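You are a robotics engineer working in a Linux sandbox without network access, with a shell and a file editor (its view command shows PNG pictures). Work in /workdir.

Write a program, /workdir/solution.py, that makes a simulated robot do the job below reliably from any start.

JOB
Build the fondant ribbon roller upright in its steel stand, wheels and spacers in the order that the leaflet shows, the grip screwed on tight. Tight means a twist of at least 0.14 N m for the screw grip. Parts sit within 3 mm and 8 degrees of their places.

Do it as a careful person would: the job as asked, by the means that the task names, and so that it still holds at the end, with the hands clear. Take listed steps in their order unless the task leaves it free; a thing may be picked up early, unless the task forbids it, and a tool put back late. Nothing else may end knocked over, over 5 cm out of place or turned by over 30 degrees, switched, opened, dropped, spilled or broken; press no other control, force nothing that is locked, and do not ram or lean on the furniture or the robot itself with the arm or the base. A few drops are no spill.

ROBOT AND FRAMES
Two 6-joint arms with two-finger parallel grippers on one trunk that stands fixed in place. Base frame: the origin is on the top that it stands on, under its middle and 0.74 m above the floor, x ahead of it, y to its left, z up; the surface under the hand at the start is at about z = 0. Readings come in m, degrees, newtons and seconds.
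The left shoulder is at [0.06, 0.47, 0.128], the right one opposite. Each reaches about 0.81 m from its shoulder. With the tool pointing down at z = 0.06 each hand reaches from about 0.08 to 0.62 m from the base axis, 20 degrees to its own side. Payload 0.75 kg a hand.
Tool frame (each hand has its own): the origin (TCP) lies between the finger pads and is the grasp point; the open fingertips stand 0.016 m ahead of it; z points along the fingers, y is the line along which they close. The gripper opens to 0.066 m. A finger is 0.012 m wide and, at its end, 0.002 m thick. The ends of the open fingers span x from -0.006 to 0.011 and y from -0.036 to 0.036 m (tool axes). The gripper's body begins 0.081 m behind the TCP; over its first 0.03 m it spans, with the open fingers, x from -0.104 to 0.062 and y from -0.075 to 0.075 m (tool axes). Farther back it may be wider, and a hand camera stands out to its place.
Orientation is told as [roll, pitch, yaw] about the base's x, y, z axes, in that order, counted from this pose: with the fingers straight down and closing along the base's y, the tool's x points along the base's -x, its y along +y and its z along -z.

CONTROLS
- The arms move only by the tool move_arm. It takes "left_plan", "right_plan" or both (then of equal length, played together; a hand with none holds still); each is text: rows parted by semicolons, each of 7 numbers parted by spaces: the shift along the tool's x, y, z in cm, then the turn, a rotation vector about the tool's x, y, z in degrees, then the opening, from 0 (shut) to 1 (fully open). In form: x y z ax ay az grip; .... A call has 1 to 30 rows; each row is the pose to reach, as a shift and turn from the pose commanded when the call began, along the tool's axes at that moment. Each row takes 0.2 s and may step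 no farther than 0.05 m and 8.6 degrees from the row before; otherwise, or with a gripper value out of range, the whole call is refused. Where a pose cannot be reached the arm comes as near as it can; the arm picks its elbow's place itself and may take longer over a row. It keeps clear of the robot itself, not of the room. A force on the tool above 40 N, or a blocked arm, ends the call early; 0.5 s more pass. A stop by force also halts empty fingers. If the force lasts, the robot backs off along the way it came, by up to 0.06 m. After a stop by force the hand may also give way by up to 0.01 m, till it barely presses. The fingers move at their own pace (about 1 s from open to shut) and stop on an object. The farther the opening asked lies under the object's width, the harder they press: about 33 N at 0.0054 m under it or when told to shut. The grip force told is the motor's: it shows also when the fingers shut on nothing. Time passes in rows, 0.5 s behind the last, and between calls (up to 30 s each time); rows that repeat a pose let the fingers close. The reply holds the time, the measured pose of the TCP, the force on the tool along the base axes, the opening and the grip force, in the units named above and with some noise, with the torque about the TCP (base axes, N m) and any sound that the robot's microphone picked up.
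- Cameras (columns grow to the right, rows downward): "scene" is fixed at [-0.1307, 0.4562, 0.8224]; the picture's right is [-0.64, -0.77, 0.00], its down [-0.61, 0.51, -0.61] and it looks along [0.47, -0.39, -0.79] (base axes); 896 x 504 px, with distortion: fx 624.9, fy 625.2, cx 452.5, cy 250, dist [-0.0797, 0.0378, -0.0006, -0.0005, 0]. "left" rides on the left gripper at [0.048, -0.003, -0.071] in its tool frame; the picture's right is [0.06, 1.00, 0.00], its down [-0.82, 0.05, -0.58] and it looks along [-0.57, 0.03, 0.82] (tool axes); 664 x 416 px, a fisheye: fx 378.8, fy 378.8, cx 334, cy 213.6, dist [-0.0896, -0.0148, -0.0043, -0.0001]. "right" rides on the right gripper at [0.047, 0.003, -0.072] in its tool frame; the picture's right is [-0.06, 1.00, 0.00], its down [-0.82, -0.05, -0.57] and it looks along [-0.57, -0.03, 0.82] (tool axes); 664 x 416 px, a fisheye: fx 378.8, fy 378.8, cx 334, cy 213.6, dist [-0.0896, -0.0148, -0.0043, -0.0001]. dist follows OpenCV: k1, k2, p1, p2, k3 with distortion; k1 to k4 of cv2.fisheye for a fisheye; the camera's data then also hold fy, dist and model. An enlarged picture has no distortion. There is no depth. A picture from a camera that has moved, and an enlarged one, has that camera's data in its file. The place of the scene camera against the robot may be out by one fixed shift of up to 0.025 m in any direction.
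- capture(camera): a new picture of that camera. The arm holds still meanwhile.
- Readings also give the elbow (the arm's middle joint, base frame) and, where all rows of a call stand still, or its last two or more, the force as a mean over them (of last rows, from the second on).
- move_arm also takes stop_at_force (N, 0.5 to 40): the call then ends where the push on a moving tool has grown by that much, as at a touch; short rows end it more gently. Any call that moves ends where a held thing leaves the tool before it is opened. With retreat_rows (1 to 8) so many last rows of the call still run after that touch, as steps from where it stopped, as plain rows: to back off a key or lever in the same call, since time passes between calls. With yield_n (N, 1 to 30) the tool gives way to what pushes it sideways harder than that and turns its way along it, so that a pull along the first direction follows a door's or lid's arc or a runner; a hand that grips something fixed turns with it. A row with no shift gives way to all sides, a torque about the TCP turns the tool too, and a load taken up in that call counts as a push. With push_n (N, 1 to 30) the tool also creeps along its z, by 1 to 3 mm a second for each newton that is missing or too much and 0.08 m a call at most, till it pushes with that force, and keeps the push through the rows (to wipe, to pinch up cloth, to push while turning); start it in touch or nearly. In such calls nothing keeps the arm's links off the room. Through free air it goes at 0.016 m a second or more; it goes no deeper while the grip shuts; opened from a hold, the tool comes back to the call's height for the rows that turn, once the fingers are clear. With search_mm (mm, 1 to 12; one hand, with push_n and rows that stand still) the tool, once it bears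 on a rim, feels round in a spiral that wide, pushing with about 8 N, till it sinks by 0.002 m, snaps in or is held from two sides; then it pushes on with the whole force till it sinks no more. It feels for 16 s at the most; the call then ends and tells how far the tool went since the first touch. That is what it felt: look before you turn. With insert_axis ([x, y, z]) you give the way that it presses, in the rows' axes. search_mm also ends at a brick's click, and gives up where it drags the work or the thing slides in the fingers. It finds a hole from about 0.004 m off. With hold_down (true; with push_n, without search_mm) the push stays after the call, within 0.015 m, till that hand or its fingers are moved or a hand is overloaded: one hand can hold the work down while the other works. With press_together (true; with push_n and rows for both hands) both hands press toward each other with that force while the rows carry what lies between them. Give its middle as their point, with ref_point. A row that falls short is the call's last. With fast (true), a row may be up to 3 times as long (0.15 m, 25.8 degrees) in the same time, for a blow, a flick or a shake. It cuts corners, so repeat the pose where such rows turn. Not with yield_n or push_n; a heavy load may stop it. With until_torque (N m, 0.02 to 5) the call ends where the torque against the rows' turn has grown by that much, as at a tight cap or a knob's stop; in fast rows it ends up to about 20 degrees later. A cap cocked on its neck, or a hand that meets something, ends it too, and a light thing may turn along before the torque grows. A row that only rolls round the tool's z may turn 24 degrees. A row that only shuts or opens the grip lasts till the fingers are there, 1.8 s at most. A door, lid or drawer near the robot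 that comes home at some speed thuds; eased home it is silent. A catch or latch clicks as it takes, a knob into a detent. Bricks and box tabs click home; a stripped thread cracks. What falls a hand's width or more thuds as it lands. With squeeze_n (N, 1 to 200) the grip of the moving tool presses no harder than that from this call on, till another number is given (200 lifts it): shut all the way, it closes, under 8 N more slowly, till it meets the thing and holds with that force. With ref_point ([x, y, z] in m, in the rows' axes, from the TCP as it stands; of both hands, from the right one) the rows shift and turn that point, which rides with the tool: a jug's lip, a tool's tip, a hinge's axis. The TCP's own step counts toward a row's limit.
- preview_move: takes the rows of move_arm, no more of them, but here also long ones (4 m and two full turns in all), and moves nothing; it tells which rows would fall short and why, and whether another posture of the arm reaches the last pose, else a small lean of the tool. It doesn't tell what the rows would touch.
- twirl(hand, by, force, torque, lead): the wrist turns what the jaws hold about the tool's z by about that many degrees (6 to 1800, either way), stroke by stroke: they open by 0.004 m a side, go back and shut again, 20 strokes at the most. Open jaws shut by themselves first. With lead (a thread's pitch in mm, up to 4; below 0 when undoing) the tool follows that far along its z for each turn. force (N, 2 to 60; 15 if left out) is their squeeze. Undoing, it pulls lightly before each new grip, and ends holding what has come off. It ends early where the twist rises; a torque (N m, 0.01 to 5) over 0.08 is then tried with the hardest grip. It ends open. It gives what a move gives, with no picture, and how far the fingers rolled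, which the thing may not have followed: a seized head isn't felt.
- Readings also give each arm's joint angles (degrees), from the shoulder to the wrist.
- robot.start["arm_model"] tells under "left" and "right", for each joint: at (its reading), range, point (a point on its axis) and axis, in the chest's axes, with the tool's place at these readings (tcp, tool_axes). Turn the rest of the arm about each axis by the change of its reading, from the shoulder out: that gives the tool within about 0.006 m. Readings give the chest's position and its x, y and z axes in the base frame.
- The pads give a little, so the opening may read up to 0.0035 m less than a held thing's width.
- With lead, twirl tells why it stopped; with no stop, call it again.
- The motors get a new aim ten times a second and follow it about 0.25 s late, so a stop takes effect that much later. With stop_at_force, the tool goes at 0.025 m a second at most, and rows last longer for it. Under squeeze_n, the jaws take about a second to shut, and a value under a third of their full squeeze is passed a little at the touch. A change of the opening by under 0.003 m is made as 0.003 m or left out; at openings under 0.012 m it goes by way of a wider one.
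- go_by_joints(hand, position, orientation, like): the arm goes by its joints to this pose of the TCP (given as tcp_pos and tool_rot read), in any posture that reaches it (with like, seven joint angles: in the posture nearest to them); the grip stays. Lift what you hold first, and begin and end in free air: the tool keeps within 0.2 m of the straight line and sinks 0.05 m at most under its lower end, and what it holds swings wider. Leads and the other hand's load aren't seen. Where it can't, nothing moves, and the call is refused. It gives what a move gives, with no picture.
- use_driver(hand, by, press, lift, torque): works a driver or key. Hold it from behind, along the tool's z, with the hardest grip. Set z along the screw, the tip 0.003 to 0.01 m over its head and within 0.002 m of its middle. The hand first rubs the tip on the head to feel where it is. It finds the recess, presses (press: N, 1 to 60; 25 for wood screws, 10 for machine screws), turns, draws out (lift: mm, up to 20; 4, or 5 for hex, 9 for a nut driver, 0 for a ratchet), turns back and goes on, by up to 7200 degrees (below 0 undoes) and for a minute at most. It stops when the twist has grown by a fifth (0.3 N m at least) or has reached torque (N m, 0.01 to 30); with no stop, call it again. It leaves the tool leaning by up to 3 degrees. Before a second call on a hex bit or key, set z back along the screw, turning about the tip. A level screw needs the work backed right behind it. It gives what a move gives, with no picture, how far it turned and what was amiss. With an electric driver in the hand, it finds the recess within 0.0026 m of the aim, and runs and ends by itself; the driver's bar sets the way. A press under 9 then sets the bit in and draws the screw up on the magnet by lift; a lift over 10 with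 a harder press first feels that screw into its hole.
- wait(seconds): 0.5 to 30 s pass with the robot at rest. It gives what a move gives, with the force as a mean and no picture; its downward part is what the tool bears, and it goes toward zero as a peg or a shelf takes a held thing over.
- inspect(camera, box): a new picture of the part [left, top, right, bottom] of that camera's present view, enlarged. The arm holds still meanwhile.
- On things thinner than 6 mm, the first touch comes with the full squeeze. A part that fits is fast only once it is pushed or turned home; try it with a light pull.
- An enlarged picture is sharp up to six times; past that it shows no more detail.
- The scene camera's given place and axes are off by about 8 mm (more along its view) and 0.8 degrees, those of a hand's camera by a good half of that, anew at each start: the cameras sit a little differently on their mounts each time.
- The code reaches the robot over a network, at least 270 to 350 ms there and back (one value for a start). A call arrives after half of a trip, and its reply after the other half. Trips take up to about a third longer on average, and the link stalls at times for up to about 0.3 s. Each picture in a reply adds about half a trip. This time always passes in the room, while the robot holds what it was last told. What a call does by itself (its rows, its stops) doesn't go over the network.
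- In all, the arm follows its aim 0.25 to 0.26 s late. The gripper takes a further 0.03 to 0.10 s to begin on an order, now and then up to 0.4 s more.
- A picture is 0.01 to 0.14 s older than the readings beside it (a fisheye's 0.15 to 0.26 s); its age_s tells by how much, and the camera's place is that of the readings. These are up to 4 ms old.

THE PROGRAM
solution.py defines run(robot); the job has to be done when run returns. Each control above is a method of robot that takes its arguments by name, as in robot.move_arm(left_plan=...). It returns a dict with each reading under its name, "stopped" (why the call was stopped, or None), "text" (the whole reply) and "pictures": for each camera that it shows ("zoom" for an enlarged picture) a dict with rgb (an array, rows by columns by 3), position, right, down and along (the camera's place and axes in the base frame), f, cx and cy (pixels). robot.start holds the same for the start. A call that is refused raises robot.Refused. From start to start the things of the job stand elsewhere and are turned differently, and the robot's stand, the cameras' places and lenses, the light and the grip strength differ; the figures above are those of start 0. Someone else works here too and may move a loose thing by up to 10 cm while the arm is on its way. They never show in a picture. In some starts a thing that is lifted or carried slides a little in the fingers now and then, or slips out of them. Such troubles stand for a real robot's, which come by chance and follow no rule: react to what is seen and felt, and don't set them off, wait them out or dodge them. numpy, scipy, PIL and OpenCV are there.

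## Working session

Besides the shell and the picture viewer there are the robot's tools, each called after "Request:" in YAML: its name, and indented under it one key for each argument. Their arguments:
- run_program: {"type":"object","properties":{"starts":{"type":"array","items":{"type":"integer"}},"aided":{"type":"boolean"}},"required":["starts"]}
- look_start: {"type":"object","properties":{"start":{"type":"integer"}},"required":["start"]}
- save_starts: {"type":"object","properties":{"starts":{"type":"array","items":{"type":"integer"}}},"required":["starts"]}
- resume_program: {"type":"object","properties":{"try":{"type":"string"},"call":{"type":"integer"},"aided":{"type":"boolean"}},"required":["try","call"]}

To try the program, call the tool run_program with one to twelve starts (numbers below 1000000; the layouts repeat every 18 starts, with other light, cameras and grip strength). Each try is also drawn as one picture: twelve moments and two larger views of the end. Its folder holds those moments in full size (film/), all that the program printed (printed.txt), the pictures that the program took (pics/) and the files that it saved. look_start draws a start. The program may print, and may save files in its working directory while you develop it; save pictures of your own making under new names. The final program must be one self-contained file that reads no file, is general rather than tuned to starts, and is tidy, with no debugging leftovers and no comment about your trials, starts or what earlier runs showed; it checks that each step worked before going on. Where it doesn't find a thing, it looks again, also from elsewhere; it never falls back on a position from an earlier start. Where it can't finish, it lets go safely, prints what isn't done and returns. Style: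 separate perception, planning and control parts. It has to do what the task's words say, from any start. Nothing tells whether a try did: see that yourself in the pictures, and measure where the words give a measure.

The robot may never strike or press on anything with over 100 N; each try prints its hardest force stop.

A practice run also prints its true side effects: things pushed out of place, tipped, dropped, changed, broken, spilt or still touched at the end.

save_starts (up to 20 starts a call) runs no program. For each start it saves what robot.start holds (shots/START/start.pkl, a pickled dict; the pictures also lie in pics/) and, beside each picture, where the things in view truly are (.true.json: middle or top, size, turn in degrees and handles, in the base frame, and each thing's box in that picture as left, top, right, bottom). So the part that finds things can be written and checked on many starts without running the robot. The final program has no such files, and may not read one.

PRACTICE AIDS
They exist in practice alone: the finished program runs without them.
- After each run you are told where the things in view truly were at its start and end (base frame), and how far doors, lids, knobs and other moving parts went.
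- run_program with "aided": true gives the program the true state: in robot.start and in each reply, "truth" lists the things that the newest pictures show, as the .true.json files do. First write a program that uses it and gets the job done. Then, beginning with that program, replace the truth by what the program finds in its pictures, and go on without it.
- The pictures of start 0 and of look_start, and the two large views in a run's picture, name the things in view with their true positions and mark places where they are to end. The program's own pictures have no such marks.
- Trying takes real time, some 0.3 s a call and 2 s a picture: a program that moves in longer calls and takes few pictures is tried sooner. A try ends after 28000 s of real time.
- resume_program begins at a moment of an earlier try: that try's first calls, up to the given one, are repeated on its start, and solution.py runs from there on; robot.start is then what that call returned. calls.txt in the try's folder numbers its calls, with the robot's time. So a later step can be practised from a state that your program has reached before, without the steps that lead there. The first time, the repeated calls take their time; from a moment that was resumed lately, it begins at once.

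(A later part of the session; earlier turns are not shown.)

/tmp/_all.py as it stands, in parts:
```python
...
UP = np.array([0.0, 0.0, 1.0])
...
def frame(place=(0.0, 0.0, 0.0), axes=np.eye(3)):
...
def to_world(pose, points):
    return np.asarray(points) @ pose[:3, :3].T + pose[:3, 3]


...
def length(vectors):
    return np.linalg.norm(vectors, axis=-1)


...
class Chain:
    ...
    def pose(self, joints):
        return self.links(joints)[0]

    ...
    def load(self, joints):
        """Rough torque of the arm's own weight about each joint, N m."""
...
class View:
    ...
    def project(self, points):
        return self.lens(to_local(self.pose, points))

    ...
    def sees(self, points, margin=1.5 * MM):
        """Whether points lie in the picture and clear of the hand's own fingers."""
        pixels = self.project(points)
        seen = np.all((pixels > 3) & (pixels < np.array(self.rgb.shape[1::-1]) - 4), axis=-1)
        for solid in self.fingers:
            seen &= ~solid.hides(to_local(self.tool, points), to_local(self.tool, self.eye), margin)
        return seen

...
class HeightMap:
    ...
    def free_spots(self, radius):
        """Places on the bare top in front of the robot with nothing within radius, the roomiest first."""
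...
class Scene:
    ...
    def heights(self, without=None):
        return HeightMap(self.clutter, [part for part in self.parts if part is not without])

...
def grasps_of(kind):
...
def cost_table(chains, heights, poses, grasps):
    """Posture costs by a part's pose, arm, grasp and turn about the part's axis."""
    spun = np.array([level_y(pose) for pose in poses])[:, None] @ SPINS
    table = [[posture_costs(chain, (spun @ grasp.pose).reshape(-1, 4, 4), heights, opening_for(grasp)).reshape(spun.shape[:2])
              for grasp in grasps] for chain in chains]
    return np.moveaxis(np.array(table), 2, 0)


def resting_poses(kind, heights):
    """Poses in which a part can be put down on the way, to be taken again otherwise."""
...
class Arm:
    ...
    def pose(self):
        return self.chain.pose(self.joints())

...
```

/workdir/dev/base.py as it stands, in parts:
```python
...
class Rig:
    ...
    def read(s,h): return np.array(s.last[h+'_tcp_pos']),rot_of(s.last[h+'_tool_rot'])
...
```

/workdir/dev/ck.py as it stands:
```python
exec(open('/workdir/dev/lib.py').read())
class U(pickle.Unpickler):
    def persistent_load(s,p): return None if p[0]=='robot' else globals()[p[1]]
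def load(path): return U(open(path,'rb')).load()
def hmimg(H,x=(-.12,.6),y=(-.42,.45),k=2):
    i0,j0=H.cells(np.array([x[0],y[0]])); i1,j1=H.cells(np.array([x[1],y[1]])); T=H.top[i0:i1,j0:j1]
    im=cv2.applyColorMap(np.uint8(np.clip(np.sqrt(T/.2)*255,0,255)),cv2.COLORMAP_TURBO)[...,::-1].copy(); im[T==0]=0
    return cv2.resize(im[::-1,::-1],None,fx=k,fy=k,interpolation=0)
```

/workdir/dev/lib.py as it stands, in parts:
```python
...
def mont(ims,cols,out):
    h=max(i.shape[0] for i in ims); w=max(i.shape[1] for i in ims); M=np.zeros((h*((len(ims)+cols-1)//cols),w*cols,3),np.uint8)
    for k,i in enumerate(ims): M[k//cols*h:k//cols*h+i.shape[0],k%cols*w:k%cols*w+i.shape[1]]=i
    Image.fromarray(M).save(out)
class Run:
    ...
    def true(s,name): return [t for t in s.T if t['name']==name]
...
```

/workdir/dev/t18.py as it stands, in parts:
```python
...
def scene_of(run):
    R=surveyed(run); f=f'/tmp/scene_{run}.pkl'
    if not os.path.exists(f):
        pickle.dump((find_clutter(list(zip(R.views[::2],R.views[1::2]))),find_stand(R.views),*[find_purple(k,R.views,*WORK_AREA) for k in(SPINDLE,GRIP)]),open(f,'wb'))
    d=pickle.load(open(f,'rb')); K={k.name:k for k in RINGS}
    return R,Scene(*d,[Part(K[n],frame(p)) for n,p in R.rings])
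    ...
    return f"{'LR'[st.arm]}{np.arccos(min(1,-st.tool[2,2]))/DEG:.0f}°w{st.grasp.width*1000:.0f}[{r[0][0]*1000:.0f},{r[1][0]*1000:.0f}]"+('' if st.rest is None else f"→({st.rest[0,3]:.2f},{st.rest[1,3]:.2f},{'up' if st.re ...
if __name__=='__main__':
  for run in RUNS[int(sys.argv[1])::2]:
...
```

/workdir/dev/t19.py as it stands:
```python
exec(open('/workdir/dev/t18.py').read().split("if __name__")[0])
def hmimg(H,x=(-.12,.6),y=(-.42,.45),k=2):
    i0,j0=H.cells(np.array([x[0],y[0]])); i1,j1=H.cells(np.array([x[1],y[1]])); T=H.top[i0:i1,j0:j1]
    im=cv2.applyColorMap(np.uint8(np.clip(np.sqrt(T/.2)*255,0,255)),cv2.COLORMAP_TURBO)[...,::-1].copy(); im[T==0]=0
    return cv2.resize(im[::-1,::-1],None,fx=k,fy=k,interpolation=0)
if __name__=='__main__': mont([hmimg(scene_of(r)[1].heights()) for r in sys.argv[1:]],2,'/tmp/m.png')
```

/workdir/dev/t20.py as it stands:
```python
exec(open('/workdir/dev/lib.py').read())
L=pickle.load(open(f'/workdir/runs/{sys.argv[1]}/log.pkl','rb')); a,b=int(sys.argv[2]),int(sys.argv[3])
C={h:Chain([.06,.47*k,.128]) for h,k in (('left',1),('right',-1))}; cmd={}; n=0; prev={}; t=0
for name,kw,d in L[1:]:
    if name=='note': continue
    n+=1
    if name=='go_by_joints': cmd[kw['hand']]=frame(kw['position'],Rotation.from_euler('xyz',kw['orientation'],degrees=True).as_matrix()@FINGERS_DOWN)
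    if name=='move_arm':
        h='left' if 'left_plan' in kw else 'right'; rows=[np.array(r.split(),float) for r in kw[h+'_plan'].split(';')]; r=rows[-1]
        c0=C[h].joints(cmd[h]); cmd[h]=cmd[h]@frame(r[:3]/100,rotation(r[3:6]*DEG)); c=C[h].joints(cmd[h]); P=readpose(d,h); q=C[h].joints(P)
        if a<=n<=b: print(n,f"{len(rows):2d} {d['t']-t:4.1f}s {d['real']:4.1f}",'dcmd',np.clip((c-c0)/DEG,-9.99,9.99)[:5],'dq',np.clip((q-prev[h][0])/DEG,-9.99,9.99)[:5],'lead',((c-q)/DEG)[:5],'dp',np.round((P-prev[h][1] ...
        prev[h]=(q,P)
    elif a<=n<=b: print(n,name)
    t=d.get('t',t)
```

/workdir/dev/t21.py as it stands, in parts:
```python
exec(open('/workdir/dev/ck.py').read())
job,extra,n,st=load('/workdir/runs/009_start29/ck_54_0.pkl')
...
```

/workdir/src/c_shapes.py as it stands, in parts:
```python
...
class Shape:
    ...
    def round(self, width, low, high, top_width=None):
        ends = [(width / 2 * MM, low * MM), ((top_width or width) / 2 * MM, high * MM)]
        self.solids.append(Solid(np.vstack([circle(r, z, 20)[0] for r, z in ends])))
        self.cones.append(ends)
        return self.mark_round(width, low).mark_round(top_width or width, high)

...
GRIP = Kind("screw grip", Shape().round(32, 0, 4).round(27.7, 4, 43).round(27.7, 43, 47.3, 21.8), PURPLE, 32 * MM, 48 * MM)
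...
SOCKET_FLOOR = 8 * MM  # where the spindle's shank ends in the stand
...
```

```bash
cd /workdir; export OMP_NUM_THREADS=1 OPENBLAS_NUM_THREADS=1; python dev/t20.py 009_start27 78 124 | cut -c1-190; python - <<'EOF'
import pickle,glob
for r in sorted(glob.glob('/workdir/runs/00[789]*')):
    L=pickle.load(open(r+'/log.pkl','rb')); print(r[-11:],round(sum(d.get('real',0) for n,k,d in L)),[d['t'] for n,k,d in L if 't' in d][-1])
EOF
```

```text
78 capture
79  5  2.3s  2.2 dcmd [ 0.41  2.09  4.4   0.   -5.25] dq [ 0.2   2.19  3.53 -0.1  -5.2 ] lead [ 0.15 -0.14 -0.31  0.    0.07] dp [  0.9   1.7 -37.6]
80  2  1.2s  1.3 dcmd [ 0.    0.   -0.    0.2  -0.39] dq [ 0.11  0.14 -0.01 -0.05  0.06] lead [ 0.04 -0.28 -0.3   0.26 -0.39] dp [ 0.5  0.7 -1.2]
81  2  1.2s  1.9 dcmd [-0.    0.   -0.   -0.44 -0.51] dq [-0.02  0.39 -0.09 -0.15 -0.56] lead [ 0.06 -0.68 -0.22 -0.03 -0.33] dp [ 0.3 -1.9 -3.1]
82  2  1.3s  1.6 dcmd [ 0.   -0.    0.    0.21 -0.01] dq [ 0.04 -0.04  0.05  0.16 -0.16] lead [ 0.01 -0.63 -0.26  0.02 -0.18] dp [1.  0.1 0.1]
83  3  1.4s  1.8 dcmd [-0.    0.71  1.05 -0.   -1.41] dq [ 0.01  0.23  1.04 -0.   -1.68] lead [ 0.01 -0.15 -0.26  0.02  0.1 ] dp [ 0.2 -0.1 -7.3]
84  2  1.2s  1.5 dcmd [-0.    0.   -0.   -0.29  0.26] dq [-0.02  0.33 -0.08 -0.35  0.17] lead [ 0.02 -0.48 -0.18  0.08  0.19] dp [-1.5  0.  -2.5]
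85  2  1.2s  1.9 dcmd [-0.   -0.    0.    0.2  -0.43] dq [-0.01  0.05 -0.07  0.33  0.01] lead [ 0.03 -0.54 -0.12 -0.05 -0.25] dp [ 1.   0.3 -0.2]
86  2  1.2s  1.6 dcmd [ 0.   -0.   -0.   -0.14  0.01] dq [-0.01  0.03 -0.03 -0.    0.  ] lead [ 0.04 -0.56 -0.09 -0.19 -0.24] dp [ 0.  -0.1 -0.1]
87  2  1.6s  4.5 dcmd [0. 0. 0. 0. 0.] dq [ 0.09 -0.04  0.09 -0.14 -0.3 ] lead [-0.05 -0.52 -0.18 -0.05  0.06] dp [ 0.6 -0.4 -0.1]
88  8  2.5s  6.2 dcmd [ 0.04 -4.98 -5.28 -0.    7.76] dq [-0.02 -2.7  -4.88 -0.02  7.67] lead [ 0.   -2.8  -0.58 -0.03  0.14] dp [-0.3 -0.6 49.1]
89 10  3.3s  7.4 dcmd [ 7.3  -9.99  8.66 -0.1   9.53] dq [ 7.16 -9.99  7.66  0.05  9.99] lead [ 0.15 -2.42  0.43 -0.18 -0.54] dp [ 14.1  89.1 110.4]
90 capture
91  4  2.2s  3.8 dcmd [-0.   -3.7   7.44  0.82 -3.96] dq [ 0.05 -4.    8.07  0.66 -4.44] lead [ 0.1  -2.13 -0.2  -0.02 -0.07] dp [ -8.9  16.9 -11.7]
92  3  1.4s  3.0 dcmd [ 0.    2.3   0.66 -0.23 -0.79] dq [ 0.1  -0.02  1.   -0.33 -1.15] lead [-0.01  0.19 -0.54  0.08  0.28] dp [-0.3 -0.2 -5. ]
93  2  1.2s  3.7 dcmd [-0.    0.   -0.    0.01 -0.22] dq [-0.01  0.2   0.02  0.02 -0.02] lead [-0.   -0.01 -0.56  0.07  0.09] dp [ 0.1 -0.1 -1.6]
94  2  1.2s  3.0 dcmd [-0.    0.   -0.    0.   -0.19] dq [ 0.02  0.18  0.05  0.02 -0.03] lead [-0.02 -0.19 -0.61  0.05 -0.07] dp [ 0.2  0.1 -1.6]
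95  2  1.2s  2.7 dcmd [ 0.    0.   -0.   -0.06 -0.19] dq [ 0.01  0.05 -0.01  0.   -0.04] lead [-0.03 -0.23 -0.6  -0.01 -0.23] dp [ 0.2 -0.1 -0.3]
96 18  4.5s 11.9 dcmd [ 0.02  2.88  9.55  0.   -9.99] dq [ 0.08  2.95  8.67 -0.01 -9.99] lead [-0.09 -0.3   0.28 -0.   -0.58] dp [  1.1   0.  -66.4]
97  2  1.5s  3.0 dcmd [0. 0. 0. 0. 0.] dq [ 0.   -0.01  0.2  -0.   -0.19] lead [-0.09 -0.29  0.08  0.   -0.39] dp [-0.2  0.3 -0.9]
98 10  2.8s  3.2 dcmd [ 0.08 -5.24 -9.99 -0.    9.99] dq [ 0.05 -3.61 -9.99 -0.02  9.99] lead [-0.07 -1.91 -1.24  0.02  0.84] dp [ -0.1   0.  102.6]
99 capture
100 12  5.3s  5.4 dcmd [ 9.99 -9.99  9.99 -0.14 -9.99] dq [ 9.99 -9.99  9.99 -0.18 -9.99] lead [-0.03 -0.1   0.19  0.06 -0.44] dp [   0.2  138.5 -124.1]
101 capture
102  4  2.1s  2.2 dcmd [ 0.01  3.63  3.15  0.13 -6.96] dq [ 0.08  3.42  3.4   0.23 -7.15] lead [-0.1   0.11 -0.05 -0.05 -0.25] dp [  0.8   1.6 -34.6]
103  2  1.3s  1.8 dcmd [-0.   -0.    0.   -0.3  -0.25] dq [-0.02  0.12  0.04 -0.39 -0.32] lead [-0.08 -0.01 -0.09  0.04 -0.18] dp [-0.2 -1.4 -0.8]
104  2  1.2s  1.4 dcmd [-0.    0.   -0.    0.21 -0.06] dq [ 0.15  0.04  0.02 -0.12 -0.04] lead [-0.23 -0.05 -0.12  0.37 -0.19] dp [ 0.3  0.4 -0.3]
105  4  1.6s  1.8 dcmd [ 0.21  1.74  1.06 -0.12 -2.7 ] dq [ 0.2   1.72  0.84  0.01 -2.66] lead [-0.22 -0.03  0.11  0.24 -0.23] dp [  1.7   0.5 -13.3]
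106  2  1.2s  1.3 dcmd [-0.   -0.    0.   -0.76  0.65] dq [-0.03  0.2   0.07 -0.59  0.17] lead [-0.19 -0.23  0.04  0.06  0.24] dp [-2.2 -0.6 -1.3]
107  2  1.2s  2.3 dcmd [-0.   -0.    0.    0.23 -0.65] dq [ 0.    0.03  0.01 -0.   -0.04] lead [-0.19 -0.25  0.03  0.3  -0.37] dp [ 0.   0.  -0.2]
108  2  1.3s  1.3 dcmd [ 0.   -0.    0.    0.22 -0.2 ] dq [ 0.02 -0.01  0.04  0.5  -0.08] lead [-0.21 -0.25 -0.01  0.02 -0.49] dp [ 0.9  1.2 -0.2]
109  2  1.9s  3.8 dcmd [0. 0. 0. 0. 0.] dq [-0.02 -0.    0.14  0.06 -0.55] lead [-0.18 -0.24 -0.16 -0.04  0.05] dp [ 0.8 -0.5 -0.6]
110  8  2.4s  4.6 dcmd [ 0.16 -7.15 -4.76  0.    9.95] dq [-0.06 -5.72 -4.09 -0.03  9.55] lead [ 0.04 -1.67 -0.82 -0.01  0.45] dp [-0.6 -1.4 50.3]
111 13  4.0s  7.4 dcmd [-9.99  9.99 -9.99  0.21  9.99] dq [-9.99  9.99 -9.99  0.17  9.99] lead [-0.19 -1.92  0.21  0.03 -0.18] dp [  12.7 -164.4  113.3]
112 capture
113  6  2.6s  3.8 dcmd [ 0.6  -6.31  9.99 -0.   -5.19] dq [ 0.35 -6.26  9.99  0.06 -5.56] lead [ 0.06 -1.96 -0.47 -0.03  0.19] dp [-17.2  28.6 -16.8]
114  2  1.2s  3.2 dcmd [ 0.    1.99  0.65 -0.2  -0.99] dq [-0.02  0.16  0.28 -0.24 -0.72] lead [ 0.09 -0.12 -0.1   0.01 -0.08] dp [ 0.1 -1.8 -2.6]
115  2  1.2s  2.2 dcmd [ 0.   -0.   -0.    0.23  0.01] dq [ 0.17  0.07 -0.    0.   -0.06] lead [-0.08 -0.19 -0.1   0.24 -0.01] dp [ 1.2  0.5 -0.5]
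116  2  1.2s  2.0 dcmd [-0.    0.   -0.   -0.55  0.32] dq [-0.19  0.02  0.24 -0.28 -0.03] lead [ 0.1  -0.21 -0.33 -0.03  0.34] dp [-2.4 -0.7 -1.3]
117  2  1.3s  2.4 dcmd [-0.   -0.    0.    0.58 -0.69] dq [ 0.03 -0.07  0.15  0.59 -0.24] lead [ 0.08 -0.14 -0.49 -0.04 -0.1 ] dp [ 1.9  1.2 -0.4]
118 19  4.6s 10.1 dcmd [-0.    3.08  9.83 -0.   -9.99] dq [ 0.14  3.19  9.31 -0.02 -9.99] lead [-0.07 -0.25  0.03 -0.03 -0.3 ] dp [  1.2   0.8 -71.2]
119  2  1.5s  2.4 dcmd [0. 0. 0. 0. 0.] dq [ 0.02  0.08  0.07 -0.   -0.14] lead [-0.09 -0.32 -0.04 -0.02 -0.16] dp [ 0.2  0.  -0.9]
120 10  2.8s  3.2 dcmd [ 0.07 -5.38 -9.99  0.    9.99] dq [ 0.08 -3.57 -9.99 -0.04  9.99] lead [-0.1  -2.13 -0.96  0.02  0.37] dp [ -0.2   0.2 105.4]
121 capture
122 28  8.9s 10.9 dcmd [-9.99  9.99 -9.99  0.27 -1.52] dq [-9.99  9.99 -9.99  0.3  -1.04] lead [-0.13 -2.53 -0.26 -0.01 -0.11] dp [ -58.9 -176.3 -122.6]
123 capture
124  4  2.1s  2.0 dcmd [ 0.    2.98  5.34 -0.   -6.  ] dq [-0.03  0.85  5.04  0.11 -5.93] lead [-0.1  -0.39  0.03 -0.12 -0.18] dp [  0.1   0.1 -34.6]
007_start27 443 255.6
008_start18 228 101.6
008_start19 216 101.7
008_start21 219 100.4
008_start22 222 99.5
008_start23 221 97.8
008_start24 225 99.2
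008_start26 229 104.1
008_start29 204 93.6
008_start30 218 99.9
008_start31 230 100.5
008_start33 229 100.8
008_start45 286 127.8
009_start27 2211 895.4
009_start29 212 151.4
```

```bash
cd /workdir; export OMP_NUM_THREADS=1 OPENBLAS_NUM_THREADS=1; (python dev/t18.py 0 > /tmp/o0.txt 2>&1 &) ; python dev/t18.py 1 > /tmp/o1.txt 2>&1; sleep 20; cat /tmp/o0.txt /tmp/o1.txt | grep -v rings; grep -i -A3 twirl runs/009_start27/printed.txt | cut -c1-700 | head -12; python - <<'EOF'
import pickle
L=pickle.load(open('/workdir/runs/009_start27/log.pkl','rb'))
d=[d for n,k,d in L if n=='twirl'][-1]; print({k:v for k,v in d.items() if k not in('truth','pictures')})
T=[d for n,k,d in L if n=='capture'][-1]['truth']; print(T)
EOF
```

```text
008_start18 [[0.47, 0.339, 0.077], [0.306, -0.006, 0.016]]
  spindle L0°w12[4,28]
  grip R17°w28[4,10]→(0.08,-0.16,lie) R43°w28[4,20]→(0.20,0.04,up) L0°w28[4,20] 34.2s
008_start21 [[0.185, 0.041, 0.077], [0.338, -0.161, 0.018]]
  spindle L0°w12[7,28]
  grip R21°w28[2,14]→(0.16,0.10,lie) L51°w28[4,20]→(0.14,0.20,up) L0°w28[7,28] 33.2s
008_start23 [[0.172, 0.276, 0.077], [0.305, 0.093, 0.015]]
  spindle L0°w12[7,28]
  grip L27°w28[0,20]→(0.20,0.06,up) L0°w28[7,28] 27.3s
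008_start26 [[-0.037, 0.19, 0.017], [0.384, -0.186, 0.015]]
  spindle L35°w12[2,28]
  grip no hand has room to move the screw grip 24.5s
008_start30 [[0.428, 0.024, 0.087], [0.432, -0.085, 0.017]]
  spindle R50°w12[4,28]
  grip R4°w28[4,14]→(0.08,-0.26,lie) R43°w28[4,20]→(0.12,-0.24,up) R0°w28[7,28] 38.7s
008_start33 [[0.194, -0.004, 0.077], [0.348, -0.228, 0.014]]
  spindle L0°w12[7,28]
  grip no hand has room to move the screw grip 25.5s
 twirl  stopped=None text=t: 763.9
left_tcp_pos: [0.2976, 0.1271, 0.1923]
left_tool_rot: [2.5, -2.1, 153.4]
left_contact_force: [3.4, -4.7, 3.5]
--
 twirl  stopped=None text=t: 829.7
left_tcp_pos: [0.2963, 0.128, 0.1862]
left_tool_rot: [2.6, -2.1, 152.0]
left_contact_force: [-2.7, 2.8, -2.4]
--
 twirl  stopped=None text=t: 891.1
left_tcp_pos: [0.2963, 0.1272, 0.1856]
{'stopped': None, 'text': 't: 891.1\nleft_tcp_pos: [0.2963, 0.1272, 0.1856]\nleft_tool_rot: [2.3, -2.1, 155.6]\nleft_contact_force: [0.0, 0.5, -0.8]\nleft_mean force: [-0.25, -0.15, -0.23]\nleft_torque: [-0.07, -0.12, 0.03]\nleft_finger_gap: 0.0413\nleft_grip_force: 0.0\nleft_joint angles: [53.9, 11.8, 0.0, 82.8, 3.0, 86.1, -150.7]\nleft_elbow: [0.1312, 0.3729, 0.409]\nright_tcp_pos: [0.2511, -0.495, 0.3007]\nright_tool_rot: [1.9, 0.2, 2.1]\nright_contact_force: [0.9, 0.0, 0.6]\nright_mean force: [-0.1, -0.05, -0.21]\nright_torque: [-0.03, 0.0, 0.0]\nright_finger_gap: 0.066\nright_grip_force: 0.0\nright_joint angles: [-9.4, -29.1, 0.0, 103.4, 1.9, 106.4, -11.0]\nright_elbow: [-0.0329, -0.4551, 0.4192]\nchest position: [-0.0001, 0.0001, 0.128]\nchest axes: [[1.0, 0.0, 0.0], [0.0, 1.0, 0.0], [0.0, 0.0, 1.0]]\nfingers rolled: 601.0\nstrokes: 7', 't': 891.1, 'left_tcp_pos': [0.2963, 0.1272, 0.1856], 'left_tool_rot': [2.3, -2.1, 155.6], 'left_contact_force': [0.0, 0.5, -0.8], 'left_mean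 force': [-0.25, -0.15, -0.23], 'left_torque': [-0.07, -0.12, 0.03], 'left_finger_gap': 0.0413, 'left_grip_force': 0.0, 'left_joint angles': [53.9, 11.8, 0.0, 82.8, 3.0, 86.1, -150.7], 'left_elbow': [0.1312, 0.3729, 0.409], 'right_tcp_pos': [0.2511, -0.495, 0.3007], 'right_tool_rot': [1.9, 0.2, 2.1], 'right_contact_force': [0.9, 0.0, 0.6], 'right_mean force': [-0.1, -0.05, -0.21], 'right_torque': [-0.03, 0.0, 0.0], 'right_finger_gap': 0.066, 'right_grip_force': 0.0, 'right_joint angles': [-9.4, -29.1, 0.0, 103.4, 1.9, 106.4, -11.0], 'right_elbow': [-0.0329, -0.4551, 0.4192], 'chest position': [-0.0001, 0.0001, 0.128], 'chest axes': [[1.0, 0.0, 0.0], [0.0, 1.0, 0.0], [0.0, 0.0, 1.0]], 'fingers rolled': 601.0, 'strokes': 7, 'real': 313.501256942749}
[{'name': 'roller spindle', 'centre': [0.298, 0.12, 0.085], 'size': [0.032, 0.032, 0.154], 'yaw': -90.0, 'tilt': 0, 'foot_top_z': [0.008, 0.162]}, {'name': 'washer', 'centre': [0.297, 0.12, 0.072], 'size': [0.034, 0.034, 0.004], 'yaw': -90.0, 'tilt': 0, 'foot_top_z': [0.07, 0.074]}, {'name': 'edge wheel', 'centre': [0.298, 0.121, 0.077], 'size': [0.052, 0.052, 0.006], 'yaw': -104.0, 'tilt': 0, 'foot_top_z': [0.074, 0.08]}, {'name': 'narrow spacer', 'centre': [0.298, 0.121, 0.109], 'size': [0.028, 0.028, 0.005], 'yaw': -54.0, 'tilt': 0, 'foot_top_z': [0.106, 0.111]}, {'name': 'stitch wheel', 'centre': [0.298, 0.121, 0.103], 'size': [0.049, 0.049, 0.006], 'yaw': -104.0, 'tilt': 0, 'foot_top_z': [0.1, 0.106]}, {'name': 'medium spacer', 'centre': [0.298, 0.121, 0.096], 'size': [0.028, 0.028, 0.01], 'yaw': -120.0, 'tilt': 0, 'foot_top_z': [0.091, 0.101]}, {'name': 'stitch wheel', 'centre': [0.298, 0.12, 0.088], 'size': [0.049, 0.049, 0.006], 'yaw': -178.0, 'tilt': 0, 'foot_top_z': [0.085, 0.091]}, {'name': 'narrow spacer', 'centre':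 [0.297, 0.12, 0.082], 'size': [0.028, 0.028, 0.005], 'yaw': 169.0, 'tilt': 0, 'foot_top_z': [0.08, 0.085]}, {'name': 'edge wheel', 'centre': [0.298, 0.12, 0.114], 'size': [0.052, 0.052, 0.006], 'yaw': -105.0, 'tilt': 0, 'foot_top_z': [0.111, 0.117]}, {'name': 'wide spacer', 'centre': [0.298, 0.12, 0.127], 'size': [0.028, 0.028, 0.019], 'yaw': -79.0, 'tilt': 0, 'foot_top_z': [0.117, 0.136]}, {'name': 'wavy wheel', 'centre': [0.298, 0.12, 0.139], 'size': [0.052, 0.052, 0.006], 'yaw': -59.0, 'tilt': 0, 'foot_top_z': [0.136, 0.142]}, {'name': 'washer', 'centre': [0.298, 0.121, 0.144], 'size': [0.034, 0.034, 0.004], 'yaw': -45.0, 'tilt': 0, 'foot_top_z': [0.142, 0.146]}, {'name': 'screw grip', 'centre': [0.307, 0.104, 0.202], 'size': [0.032, 0.032, 0.048], 'yaw': -56.0, 'tilt': 0, 'foot_top_z': [0.178, 0.226]}, {'name': 'spacer peg board', 'centre': [0.269, -0.024, 0.015], 'size': [0.125, 0.27, 0.03], 'yaw': -79.0, 'tilt': 0, 'foot_top_z': [0.0, 0.03]}, {'name': 'pinstriped tier', 'centre': [0.308, -0.49, 0.054], 'size': [0.244, 0.244, 0.107], 'yaw': -90.0, 'tilt': 0, 'foot_top_z': [0.0, 0.107]}, {'name': 'wheel peg board', 'centre': [0.302, 0.301, 0.018], 'size': [0.165, 0.27, 0.036], 'yaw': -89.0, 'tilt': 0, 'foot_top_z': [0.0, 0.036]}]
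```

```bash
cd /workdir; export OMP_NUM_THREADS=1 OPENBLAS_NUM_THREADS=1; grep -v rings /tmp/o0.txt; cat > dev/t22.py <<'EOF'
exec(open('/workdir/dev/t19.py').read().split("if __name__")[0].replace("exec(open('/workdir/dev/t18.py').read().split(\"","")) if 0 else None
exec(open('/workdir/dev/t18.py').read().split("if __name__")[0]); exec(open('/workdir/dev/ck.py').read().split('\n',1)[1])
ims=[]
for run in sys.argv[1:]:
    R,S=scene_of(run); g=to_world(S.grip.pose,UP*.024)
    vs=sorted(R.views,key=lambda v:length(v.project(g)-[330,150])+1e3*(not v.sees(g[None])[0]))[:1]
    for v in vs: ims.append(v.rgb)
    for r in S.loose_rings: S.parts.remove(r)
    ims.append(hmimg(S.heights(),(g[0]-.2,g[0]+.2),(g[1]-.3,g[1]+.3),2))
mont(ims,2,'/tmp/m.png')
EOF
sed -i 1d dev/t22.py; python dev/t22.py 008_start26 008_start33
```

```text
(no output)
```

View /tmp/m.png

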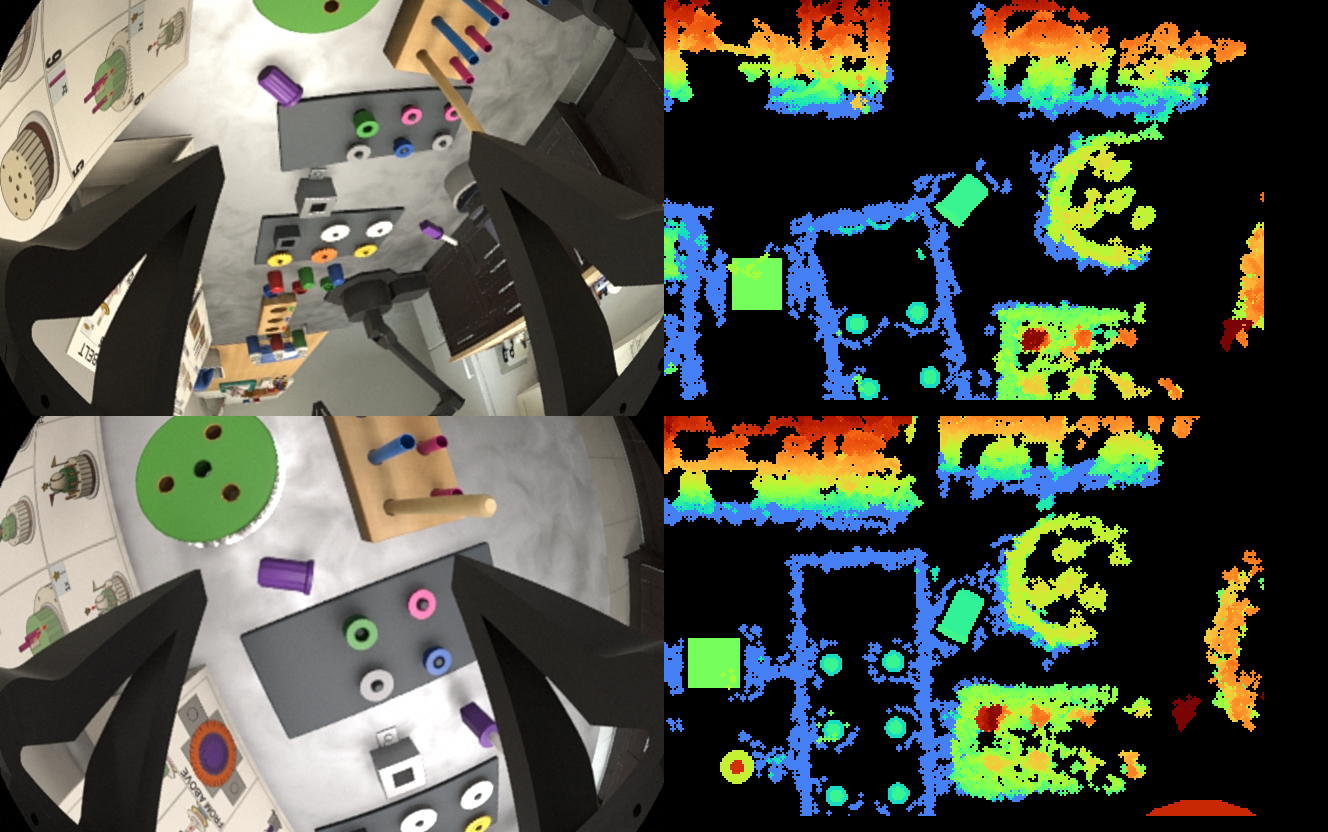

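```bash
cd /workdir; export OMP_NUM_THREADS=1 OPENBLAS_NUM_THREADS=1; grep -v rings /tmp/o0.txt; cat > dev/t23.py <<'EOF'
exec(open('/workdir/dev/t18.py').read().split("if __name__")[0])
np.set_printoptions(precision=1)
for run in sys.argv[1:]:
    R,S=scene_of(run); ch=[c.chain for c in R.cal.values()]
    for r in S.loose_rings: S.parts.remove(r)
    S.spindle.pose=S.stand.pose@frame(UP*SOCKET_FLOOR); part=S.grip
    G=grasps_of(GRIP); H=S.heights(without=part)
    tk=cost_table(ch,S.heights(),[part.pose],G)[0].min(2); print(tk)
    print(cost_table(ch,H,[S.spindle.pose@frame(UP*.151)],G)[0].min(2)[:,0])
    P=resting_poses(GRIP,H); r=cost_table(ch,H,P,G).min(3); print(len(P),np.array(H.free_spots(.036))[:,:2].round(2).tolist())
    for p,x in zip(P,r):
        if p[2,2]>.9: print((p[:2,3]*100),x[:,0],x[:,8:16].min(1))
    print(np.min([x for p,x in zip(P,r) if p[2,2]<.9],0))
EOF
python dev/t23.py 008_start26 008_start33
```

```text
007_start27 [[0.365, 0.149, 0.077], [0.123, 0.109, 0.016]]
  spindle L0°w12[7,28]
  grip L35°w28[4,20]→(0.16,0.12,up) L0°w28[7,28] 25.9s
008_start19 [[0.118, 0.202, 0.077], [0.494, 0.074, 0.015]]
  spindle L0°w12[4,28]
  grip L17°w28[4,20]→(0.18,0.08,lie) L36°w28[4,28]→(0.12,-0.08,up) L0°w28[7,28] 36.1s
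008_start22 [[0.411, 0.125, 0.077], [0.503, 0.057, 0.015]]
  spindle L0°w12[4,28]
  grip L25°w28[0,20]→(0.08,0.12,lie) L51°w28[4,20]→(0.12,0.24,up) L0°w28[7,28] 36.5s
008_start24 [[0.433, 0.097, 0.016], [0.359, 0.14, 0.016]]
  spindle R33°w12[0,4]→(0.12,0.20,up) L0°w12[7,28]
  grip L16°w28[4,14]→(0.12,0.12,lie) L43°w28[4,20]→(0.16,0.12,up) L0°w28[7,28] 37.3s
008_start29 [[0.279, -0.092, 0.077], [0.183, -0.276, 0.015]]
  spindle R0°w12[7,28]
  grip R38°w28[2,28]→(0.12,0.08,up) R0°w28[7,28] 26.8s
008_start31 [[0.433, 0.104, 0.087], [0.135, -0.252, 0.015]]
  spindle L10°w12[7,28]
  grip R41°w28[0,20]→(0.06,-0.20,up) R0°w28[7,28] 28.8s
008_start45 [[0.365, 0.149, 0.077], [0.123, 0.109, 0.015]]
  spindle L0°w12[7,28]
  grip L51°w28[0,14]→(0.12,0.24,up) L0°w28[7,28] 25.7s
[[ inf  inf  inf  inf  inf  inf  inf  inf  inf  inf  inf  inf  inf  inf  inf  inf  inf  inf  inf  inf  inf  inf  inf  inf  inf  inf  inf  inf  inf  inf  inf  inf  inf  inf  inf  inf  inf  inf  inf  inf  inf  inf  inf
   inf  inf  inf  inf  inf  inf  inf  inf  inf  inf  inf  inf  inf]
 [ inf  inf  inf  inf  inf  inf  inf  inf  inf  inf  inf  inf  inf  inf  5.7  inf  inf  8.3  6.2  6.2  5.4  0.9  2.5  1.   8.7  2.7 11.3  6.8  2.4  0.9  5.6  1.1  2.4  0.9  5.6  1.1  5.7  2.7  inf  inf  2.9  0.9  2.6
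   1.1  5.4  0.9  6.1  1.1  8.7  4.2  inf  inf  5.9  0.9  5.6  2.6]]
[inf inf]
86 [[0.08, -0.28], [0.42, 0.34], [0.42, 0.02], [0.06, -0.22], [0.22, 0.02], [0.16, 0.02], [0.46, -0.16], [0.42, -0.04], [0.42, 0.28], [0.44, 0.08], [0.44, 0.18], [0.06, 0.12], [0.34, -0.22], [0.06, -0.16]]
[  8. -28.] [inf 0.4] [6.3 0. ]
[42. 34.] [0.1 inf] [0.7 inf]
[42.  2.] [2.6 inf] [0.5 2.2]
[  6. -22.] [inf  0.] [0.8 0.1]
[22.  2.] [0.9 0.9] [0.5 0.9]
[16.  2.] [0. 0.] [1. 1.]
[ 46. -16.] [inf 0.8] [20.2  0.4]
[42. -4.] [inf 0.8] [0.8 1.3]
[42. 28.] [0.1 inf] [0.5 inf]
[44.  8.] [0.5 inf] [1.8 0.3]
[44. 18.] [0.6 inf] [0.7 inf]
[ 6. 12.] [1.1 inf] [0.3 1.9]
[ 34. -22.] [inf 0.1] [3.7 0.1]
[  6. -16.] [inf 0.2] [1.2 0.2]
[[ inf  1.3  1.2  inf  inf  inf  inf  inf  7.1  inf  2.5  inf  2.4  2.6  1.4  2.2 12.7  2.2  1.4  2.5  0.6  0.1  0.2  0.2  0.8  0.3  0.6  0.1  0.2  0.2  0.5  0.   0.6  0.1  0.7  0.2  1.   0.5  0.6  0.1  0.7  0.2  0.5
   0.   0.7  0.2  0.6  0.1  1.3  0.5  0.8  0.3  0.7  0.2  0.5  0. ]
 [ inf  1.2  1.2  inf  inf  inf  inf  inf  7.9  inf  3.1  inf  2.4  1.1  1.6  0.6  3.6  0.6  1.7  2.4  0.5  0.   0.   0.   0.9  0.4  0.5  0.   0.   0.   0.9  0.4  0.5  0.   0.5  0.   0.9  0.4  0.5  0.   0.5  0.   0.9
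   0.4  0.5  0.   0.5  0.   1.   0.5  0.5  0.   0.5  0.   0.7  0.2]]
[[inf inf inf inf inf inf inf inf inf inf inf inf inf inf inf inf inf inf inf inf inf inf inf inf inf inf inf inf inf inf inf inf inf inf inf inf inf inf inf inf inf inf inf inf inf inf inf inf inf inf inf inf inf inf
  inf inf]
 [inf inf inf inf inf inf inf inf inf inf inf inf inf inf inf inf inf inf inf inf inf inf 6.1 1.6 inf inf inf inf 5.4 2.4 inf inf inf inf inf 5.6 inf inf inf inf inf inf inf 8.5 inf 8.5 inf inf inf inf inf inf inf inf
  inf 4. ]]
[inf inf]
106 [[0.06, -0.26], [0.06, 0.22], [0.06, 0.12], [0.12, 0.02], [0.06, 0.28], [0.06, -0.2], [0.06, -0.14], [0.1, -0.3], [0.42, 0.34], [0.1, 0.08], [0.06, -0.08], [0.18, 0.02], [0.1, 0.18], [0.12, 0.28]]
[  6. -26.] [inf  0.] [1.9 0. ]
[ 6. 22.] [ 0. inf] [0.  0.8]
[ 6. 12.] [1.1 inf] [0.3 1.1]
[12.  2.] [2.2 1.7] [0.7 0.4]
[ 6. 28.] [0.5 inf] [0.  3.6]
[  6. -20.] [inf  0.] [0.6 0. ]
[  6. -14.] [inf 0.2] [1.5 0.3]
[ 10. -30.] [inf 2.3] [inf 0.1]
[42. 34.] [0.3 inf] [0.6 inf]
[10.  8.] [2.  0.6] [0.8 0.5]
[ 6. -8.] [inf inf] [1.9 0.8]
[18.  2.] [0. 0.] [1.5 1.4]
[10. 18.] [ 0. inf] [0.  0.2]
[12. 28.] [0.2 inf] [0.  4.8]
[[inf 1.2 1.2 inf inf inf inf inf 7.3 inf 2.5 inf 1.2 1.  1.1 0.5 3.5 0.5 1.1 1.2 0.5 0.  0.  0.  1.  0.5 0.5 0.  0.  0.  0.8 0.3 0.5 0.  0.5 0.  1.  0.5 0.5 0.  0.5 0.  0.8 0.2 0.5 0.  0.5 0.  1.  0.5 0.5 0.  0.5 0.
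  0.7 0.2]
 [inf 1.2 1.2 inf inf inf inf inf 7.2 inf 1.8 inf 1.2 1.1 1.1 0.5 3.5 0.5 1.1 1.3 0.5 0.  0.  0.  0.8 0.3 0.5 0.  0.  0.  0.7 0.2 0.5 0.  0.5 0.  0.8 0.3 0.5 0.  0.5 0.  0.7 0.2 0.5 0.  0.5 0.  1.  0.4 0.5 0.  0.5 0.
  0.7 0.2]]
```

```bash
cd /workdir; head -c 1500 truths.txt; ls shots shots/0 shots/0/pics; python - <<'EOF'
import pickle,json,glob,numpy as np
for s in range(18):
    T={}
    for f in glob.glob(f'/workdir/shots/{s}/pics/*.true.json'):
        d=json.load(open(f)); d=d['things'] if isinstance(d,dict) else d
        for t in d: T[t['name']]=t
    print(s,{n[:9]:T[n]['centre'] for n in T if 'stand' in n or 'spindle' in n or 'grip' in n or 'board' in n})
st=pickle.load(open('/workdir/shots/0/start.pkl','rb')); print(st['arm_model']['left']['range'],st['arm_model']['left']['at'])
EOF
```

```text
--- start 0
   centre rod [0.246, -0.209, 0.099] [0.012, 0.012, 0.187] 90.0 0 [0.005, 0.192] 
   edge wheel [0.158, 0.142, 0.023] [0.052, 0.052, 0.006] -74.0 0 [0.02, 0.026] 
   edge wheel [0.245, 0.167, 0.023] [0.052, 0.052, 0.006] -74.0 0 [0.02, 0.026] 
   medium spacer [0.241, -0.061, 0.025] [0.028, 0.028, 0.01] -87.0 0 [0.02, 0.03] 
   narrow spacer [0.179, -0.126, 0.023] [0.028, 0.028, 0.005] -87.0 0 [0.02, 0.025] 
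   narrow spacer [0.245, -0.122, 0.023] [0.028, 0.028, 0.005] -87.0 0 [0.02, 0.025] 
   nozzle cover [0.323, 0.367, 0.021] [0.034, 0.034, 0.042] 90.0 0 [0.0, 0.042] 
   roller spindle [0.469, 0.339, 0.077] [0.032, 0.032, 0.154] 161.0 0 [0.0, 0.154] 
   screw grip [0.306, -0.006, 0.015] [0.032, 0.032, 0.048] -103.0 93 [-0.009, 0.039] 
   spacer peg board [0.279, -0.089, 0.015] [0.125, 0.27, 0.03] -87.0 0 [0.0, 0.03] 
   stitch wheel [0.135, 0.223, 0.023] [0.049, 0.049, 0.006] -74.0 0 [0.02, 0.026] 
   stitch wheel [0.308, 0.273, 0.023] [0.049, 0.049, 0.006] -74.0 0 [0.02, 0.026] 
   washer [0.176, -0.064, 0.022] [0.034, 0.034, 0.004] -87.0 0 [0.02, 0.024] 
   washer [0.307, -0.057, 0.022] [0.034, 0.034, 0.004] -87.0 0 [0.02, 0.024] 
   wavy wheel [0.221, 0.248, 0.023] [0.052, 0.052, 0.006] -74.0 0 [0.02, 0.026] 
   wide spacer [0.311, -0.119, 0.03] [0.028, 0.028, 0.019] -87.0 0 [0.02, 0.039] 
--- start 1
   centre rod [0.296, -0.209, 0.099] [0.012, 0.012, 0.187] 90.0 0 [0.005, 0.192] 
   edge wheel [0.184, 0.18, 0.023] [0.052, 0.052, 0.006] -84.0 0 [0.02, 0.026shots:
0
1
10
11
12
13
14
15
16
17
2
3
4
5
6
7
8
9

shots/0:
pics
start.pkl

shots/0/pics:
000_left.json
000_left.png
000_left.true.json
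000_right.json
000_right.png
000_right.true.json
000_scene.json
000_scene.png
000_scene.true.json
0 {'roller sp': [0.469, 0.339, 0.077], 'screw gri': [0.306, -0.006, 0.015], 'spacer pe': [0.279, -0.089, 0.015]}
1 {'roller sp': [0.118, 0.201, 0.077], 'screw gri': [0.494, 0.074, 0.015]}
2 {'roller sp': [0.196, 0.143, 0.077], 'screw gri': [0.447, 0.034, 0.015], 'spacer pe': [0.34, -0.056, 0.015]}
3 {'roller sp': [0.185, 0.041, 0.077], 'screw gri': [0.338, -0.161, 0.019]}
4 {'roller sp': [0.411, 0.125, 0.077], 'screw gri': [0.502, 0.057, 0.015], 'wheel peg': [0.365, 0.275, 0.018]}
5 {'roller sp': [0.172, 0.276, 0.077], 'screw gri': [0.305, 0.093, 0.015], 'spacer pe': [0.3, -0.059, 0.015]}
6 {'roller sp': [0.433, 0.098, 0.016], 'screw gri': [0.359, 0.141, 0.015]}
7 {'roller sp': [0.24, 0.082, 0.077], 'screw gri': [0.45, 0.153, 0.015]}
8 {'roller sp': [-0.037, 0.19, 0.018], 'screw gri': [0.385, -0.186, 0.015], 'wheel peg': [0.237, 0.169, 0.018]}
9 {'roller sp': [0.365, 0.149, 0.077], 'screw gri': [0.123, 0.11, 0.015]}
10 {'roller sp': [0.349, 0.086, 0.077], 'screw gri': [0.211, 0.159, 0.015], 'wheel peg': [0.304, 0.293, 0.018]}
11 {'roller sp': [0.279, -0.092, 0.077], 'screw gri': [0.182, -0.275, 0.015], 'wheel peg': [0.357, 0.037, 0.018]}
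12 {'roller sp': [0.428, 0.024, 0.087], 'screw gri': [0.432, -0.085, 0.015], 'wheel peg': [0.308, 0.103, 0.018]}
13 {'roller sp': [0.433, 0.104, 0.087], 'screw gri': [0.135, -0.252, 0.015], 'wheel peg': [0.31, 0.133, 0.018]}
14 {'roller sp': [0.295, 0.175, 0.077], 'screw gri': [0.16, 0.013, 0.015], 'spacer pe': [0.364, -0.015, 0.015]}
15 {'roller sp': [0.194, -0.004, 0.077], 'screw gri': [0.348, -0.227, 0.015]}
16 {'roller sp': [0.507, 0.141, 0.077], 'screw gri': [0.449, 0.097, 0.015]}
17 {'roller sp': [0.393, 0.032, 0.077], 'screw gri': [0.231, 0.09, 0.015], 'wheel peg': [0.307, 0.234, 0.018]}
[[-175.0, 175.0], [-104.0, 70.0], [0.0, 0.0], [2.0, 178.0], [-175.0, 175.0], [-105.0, 126.0], [-175.0, 175.0]] [38.84, 0.11, 0.0, 90.33, -0.06, 90.13, 38.8]
```

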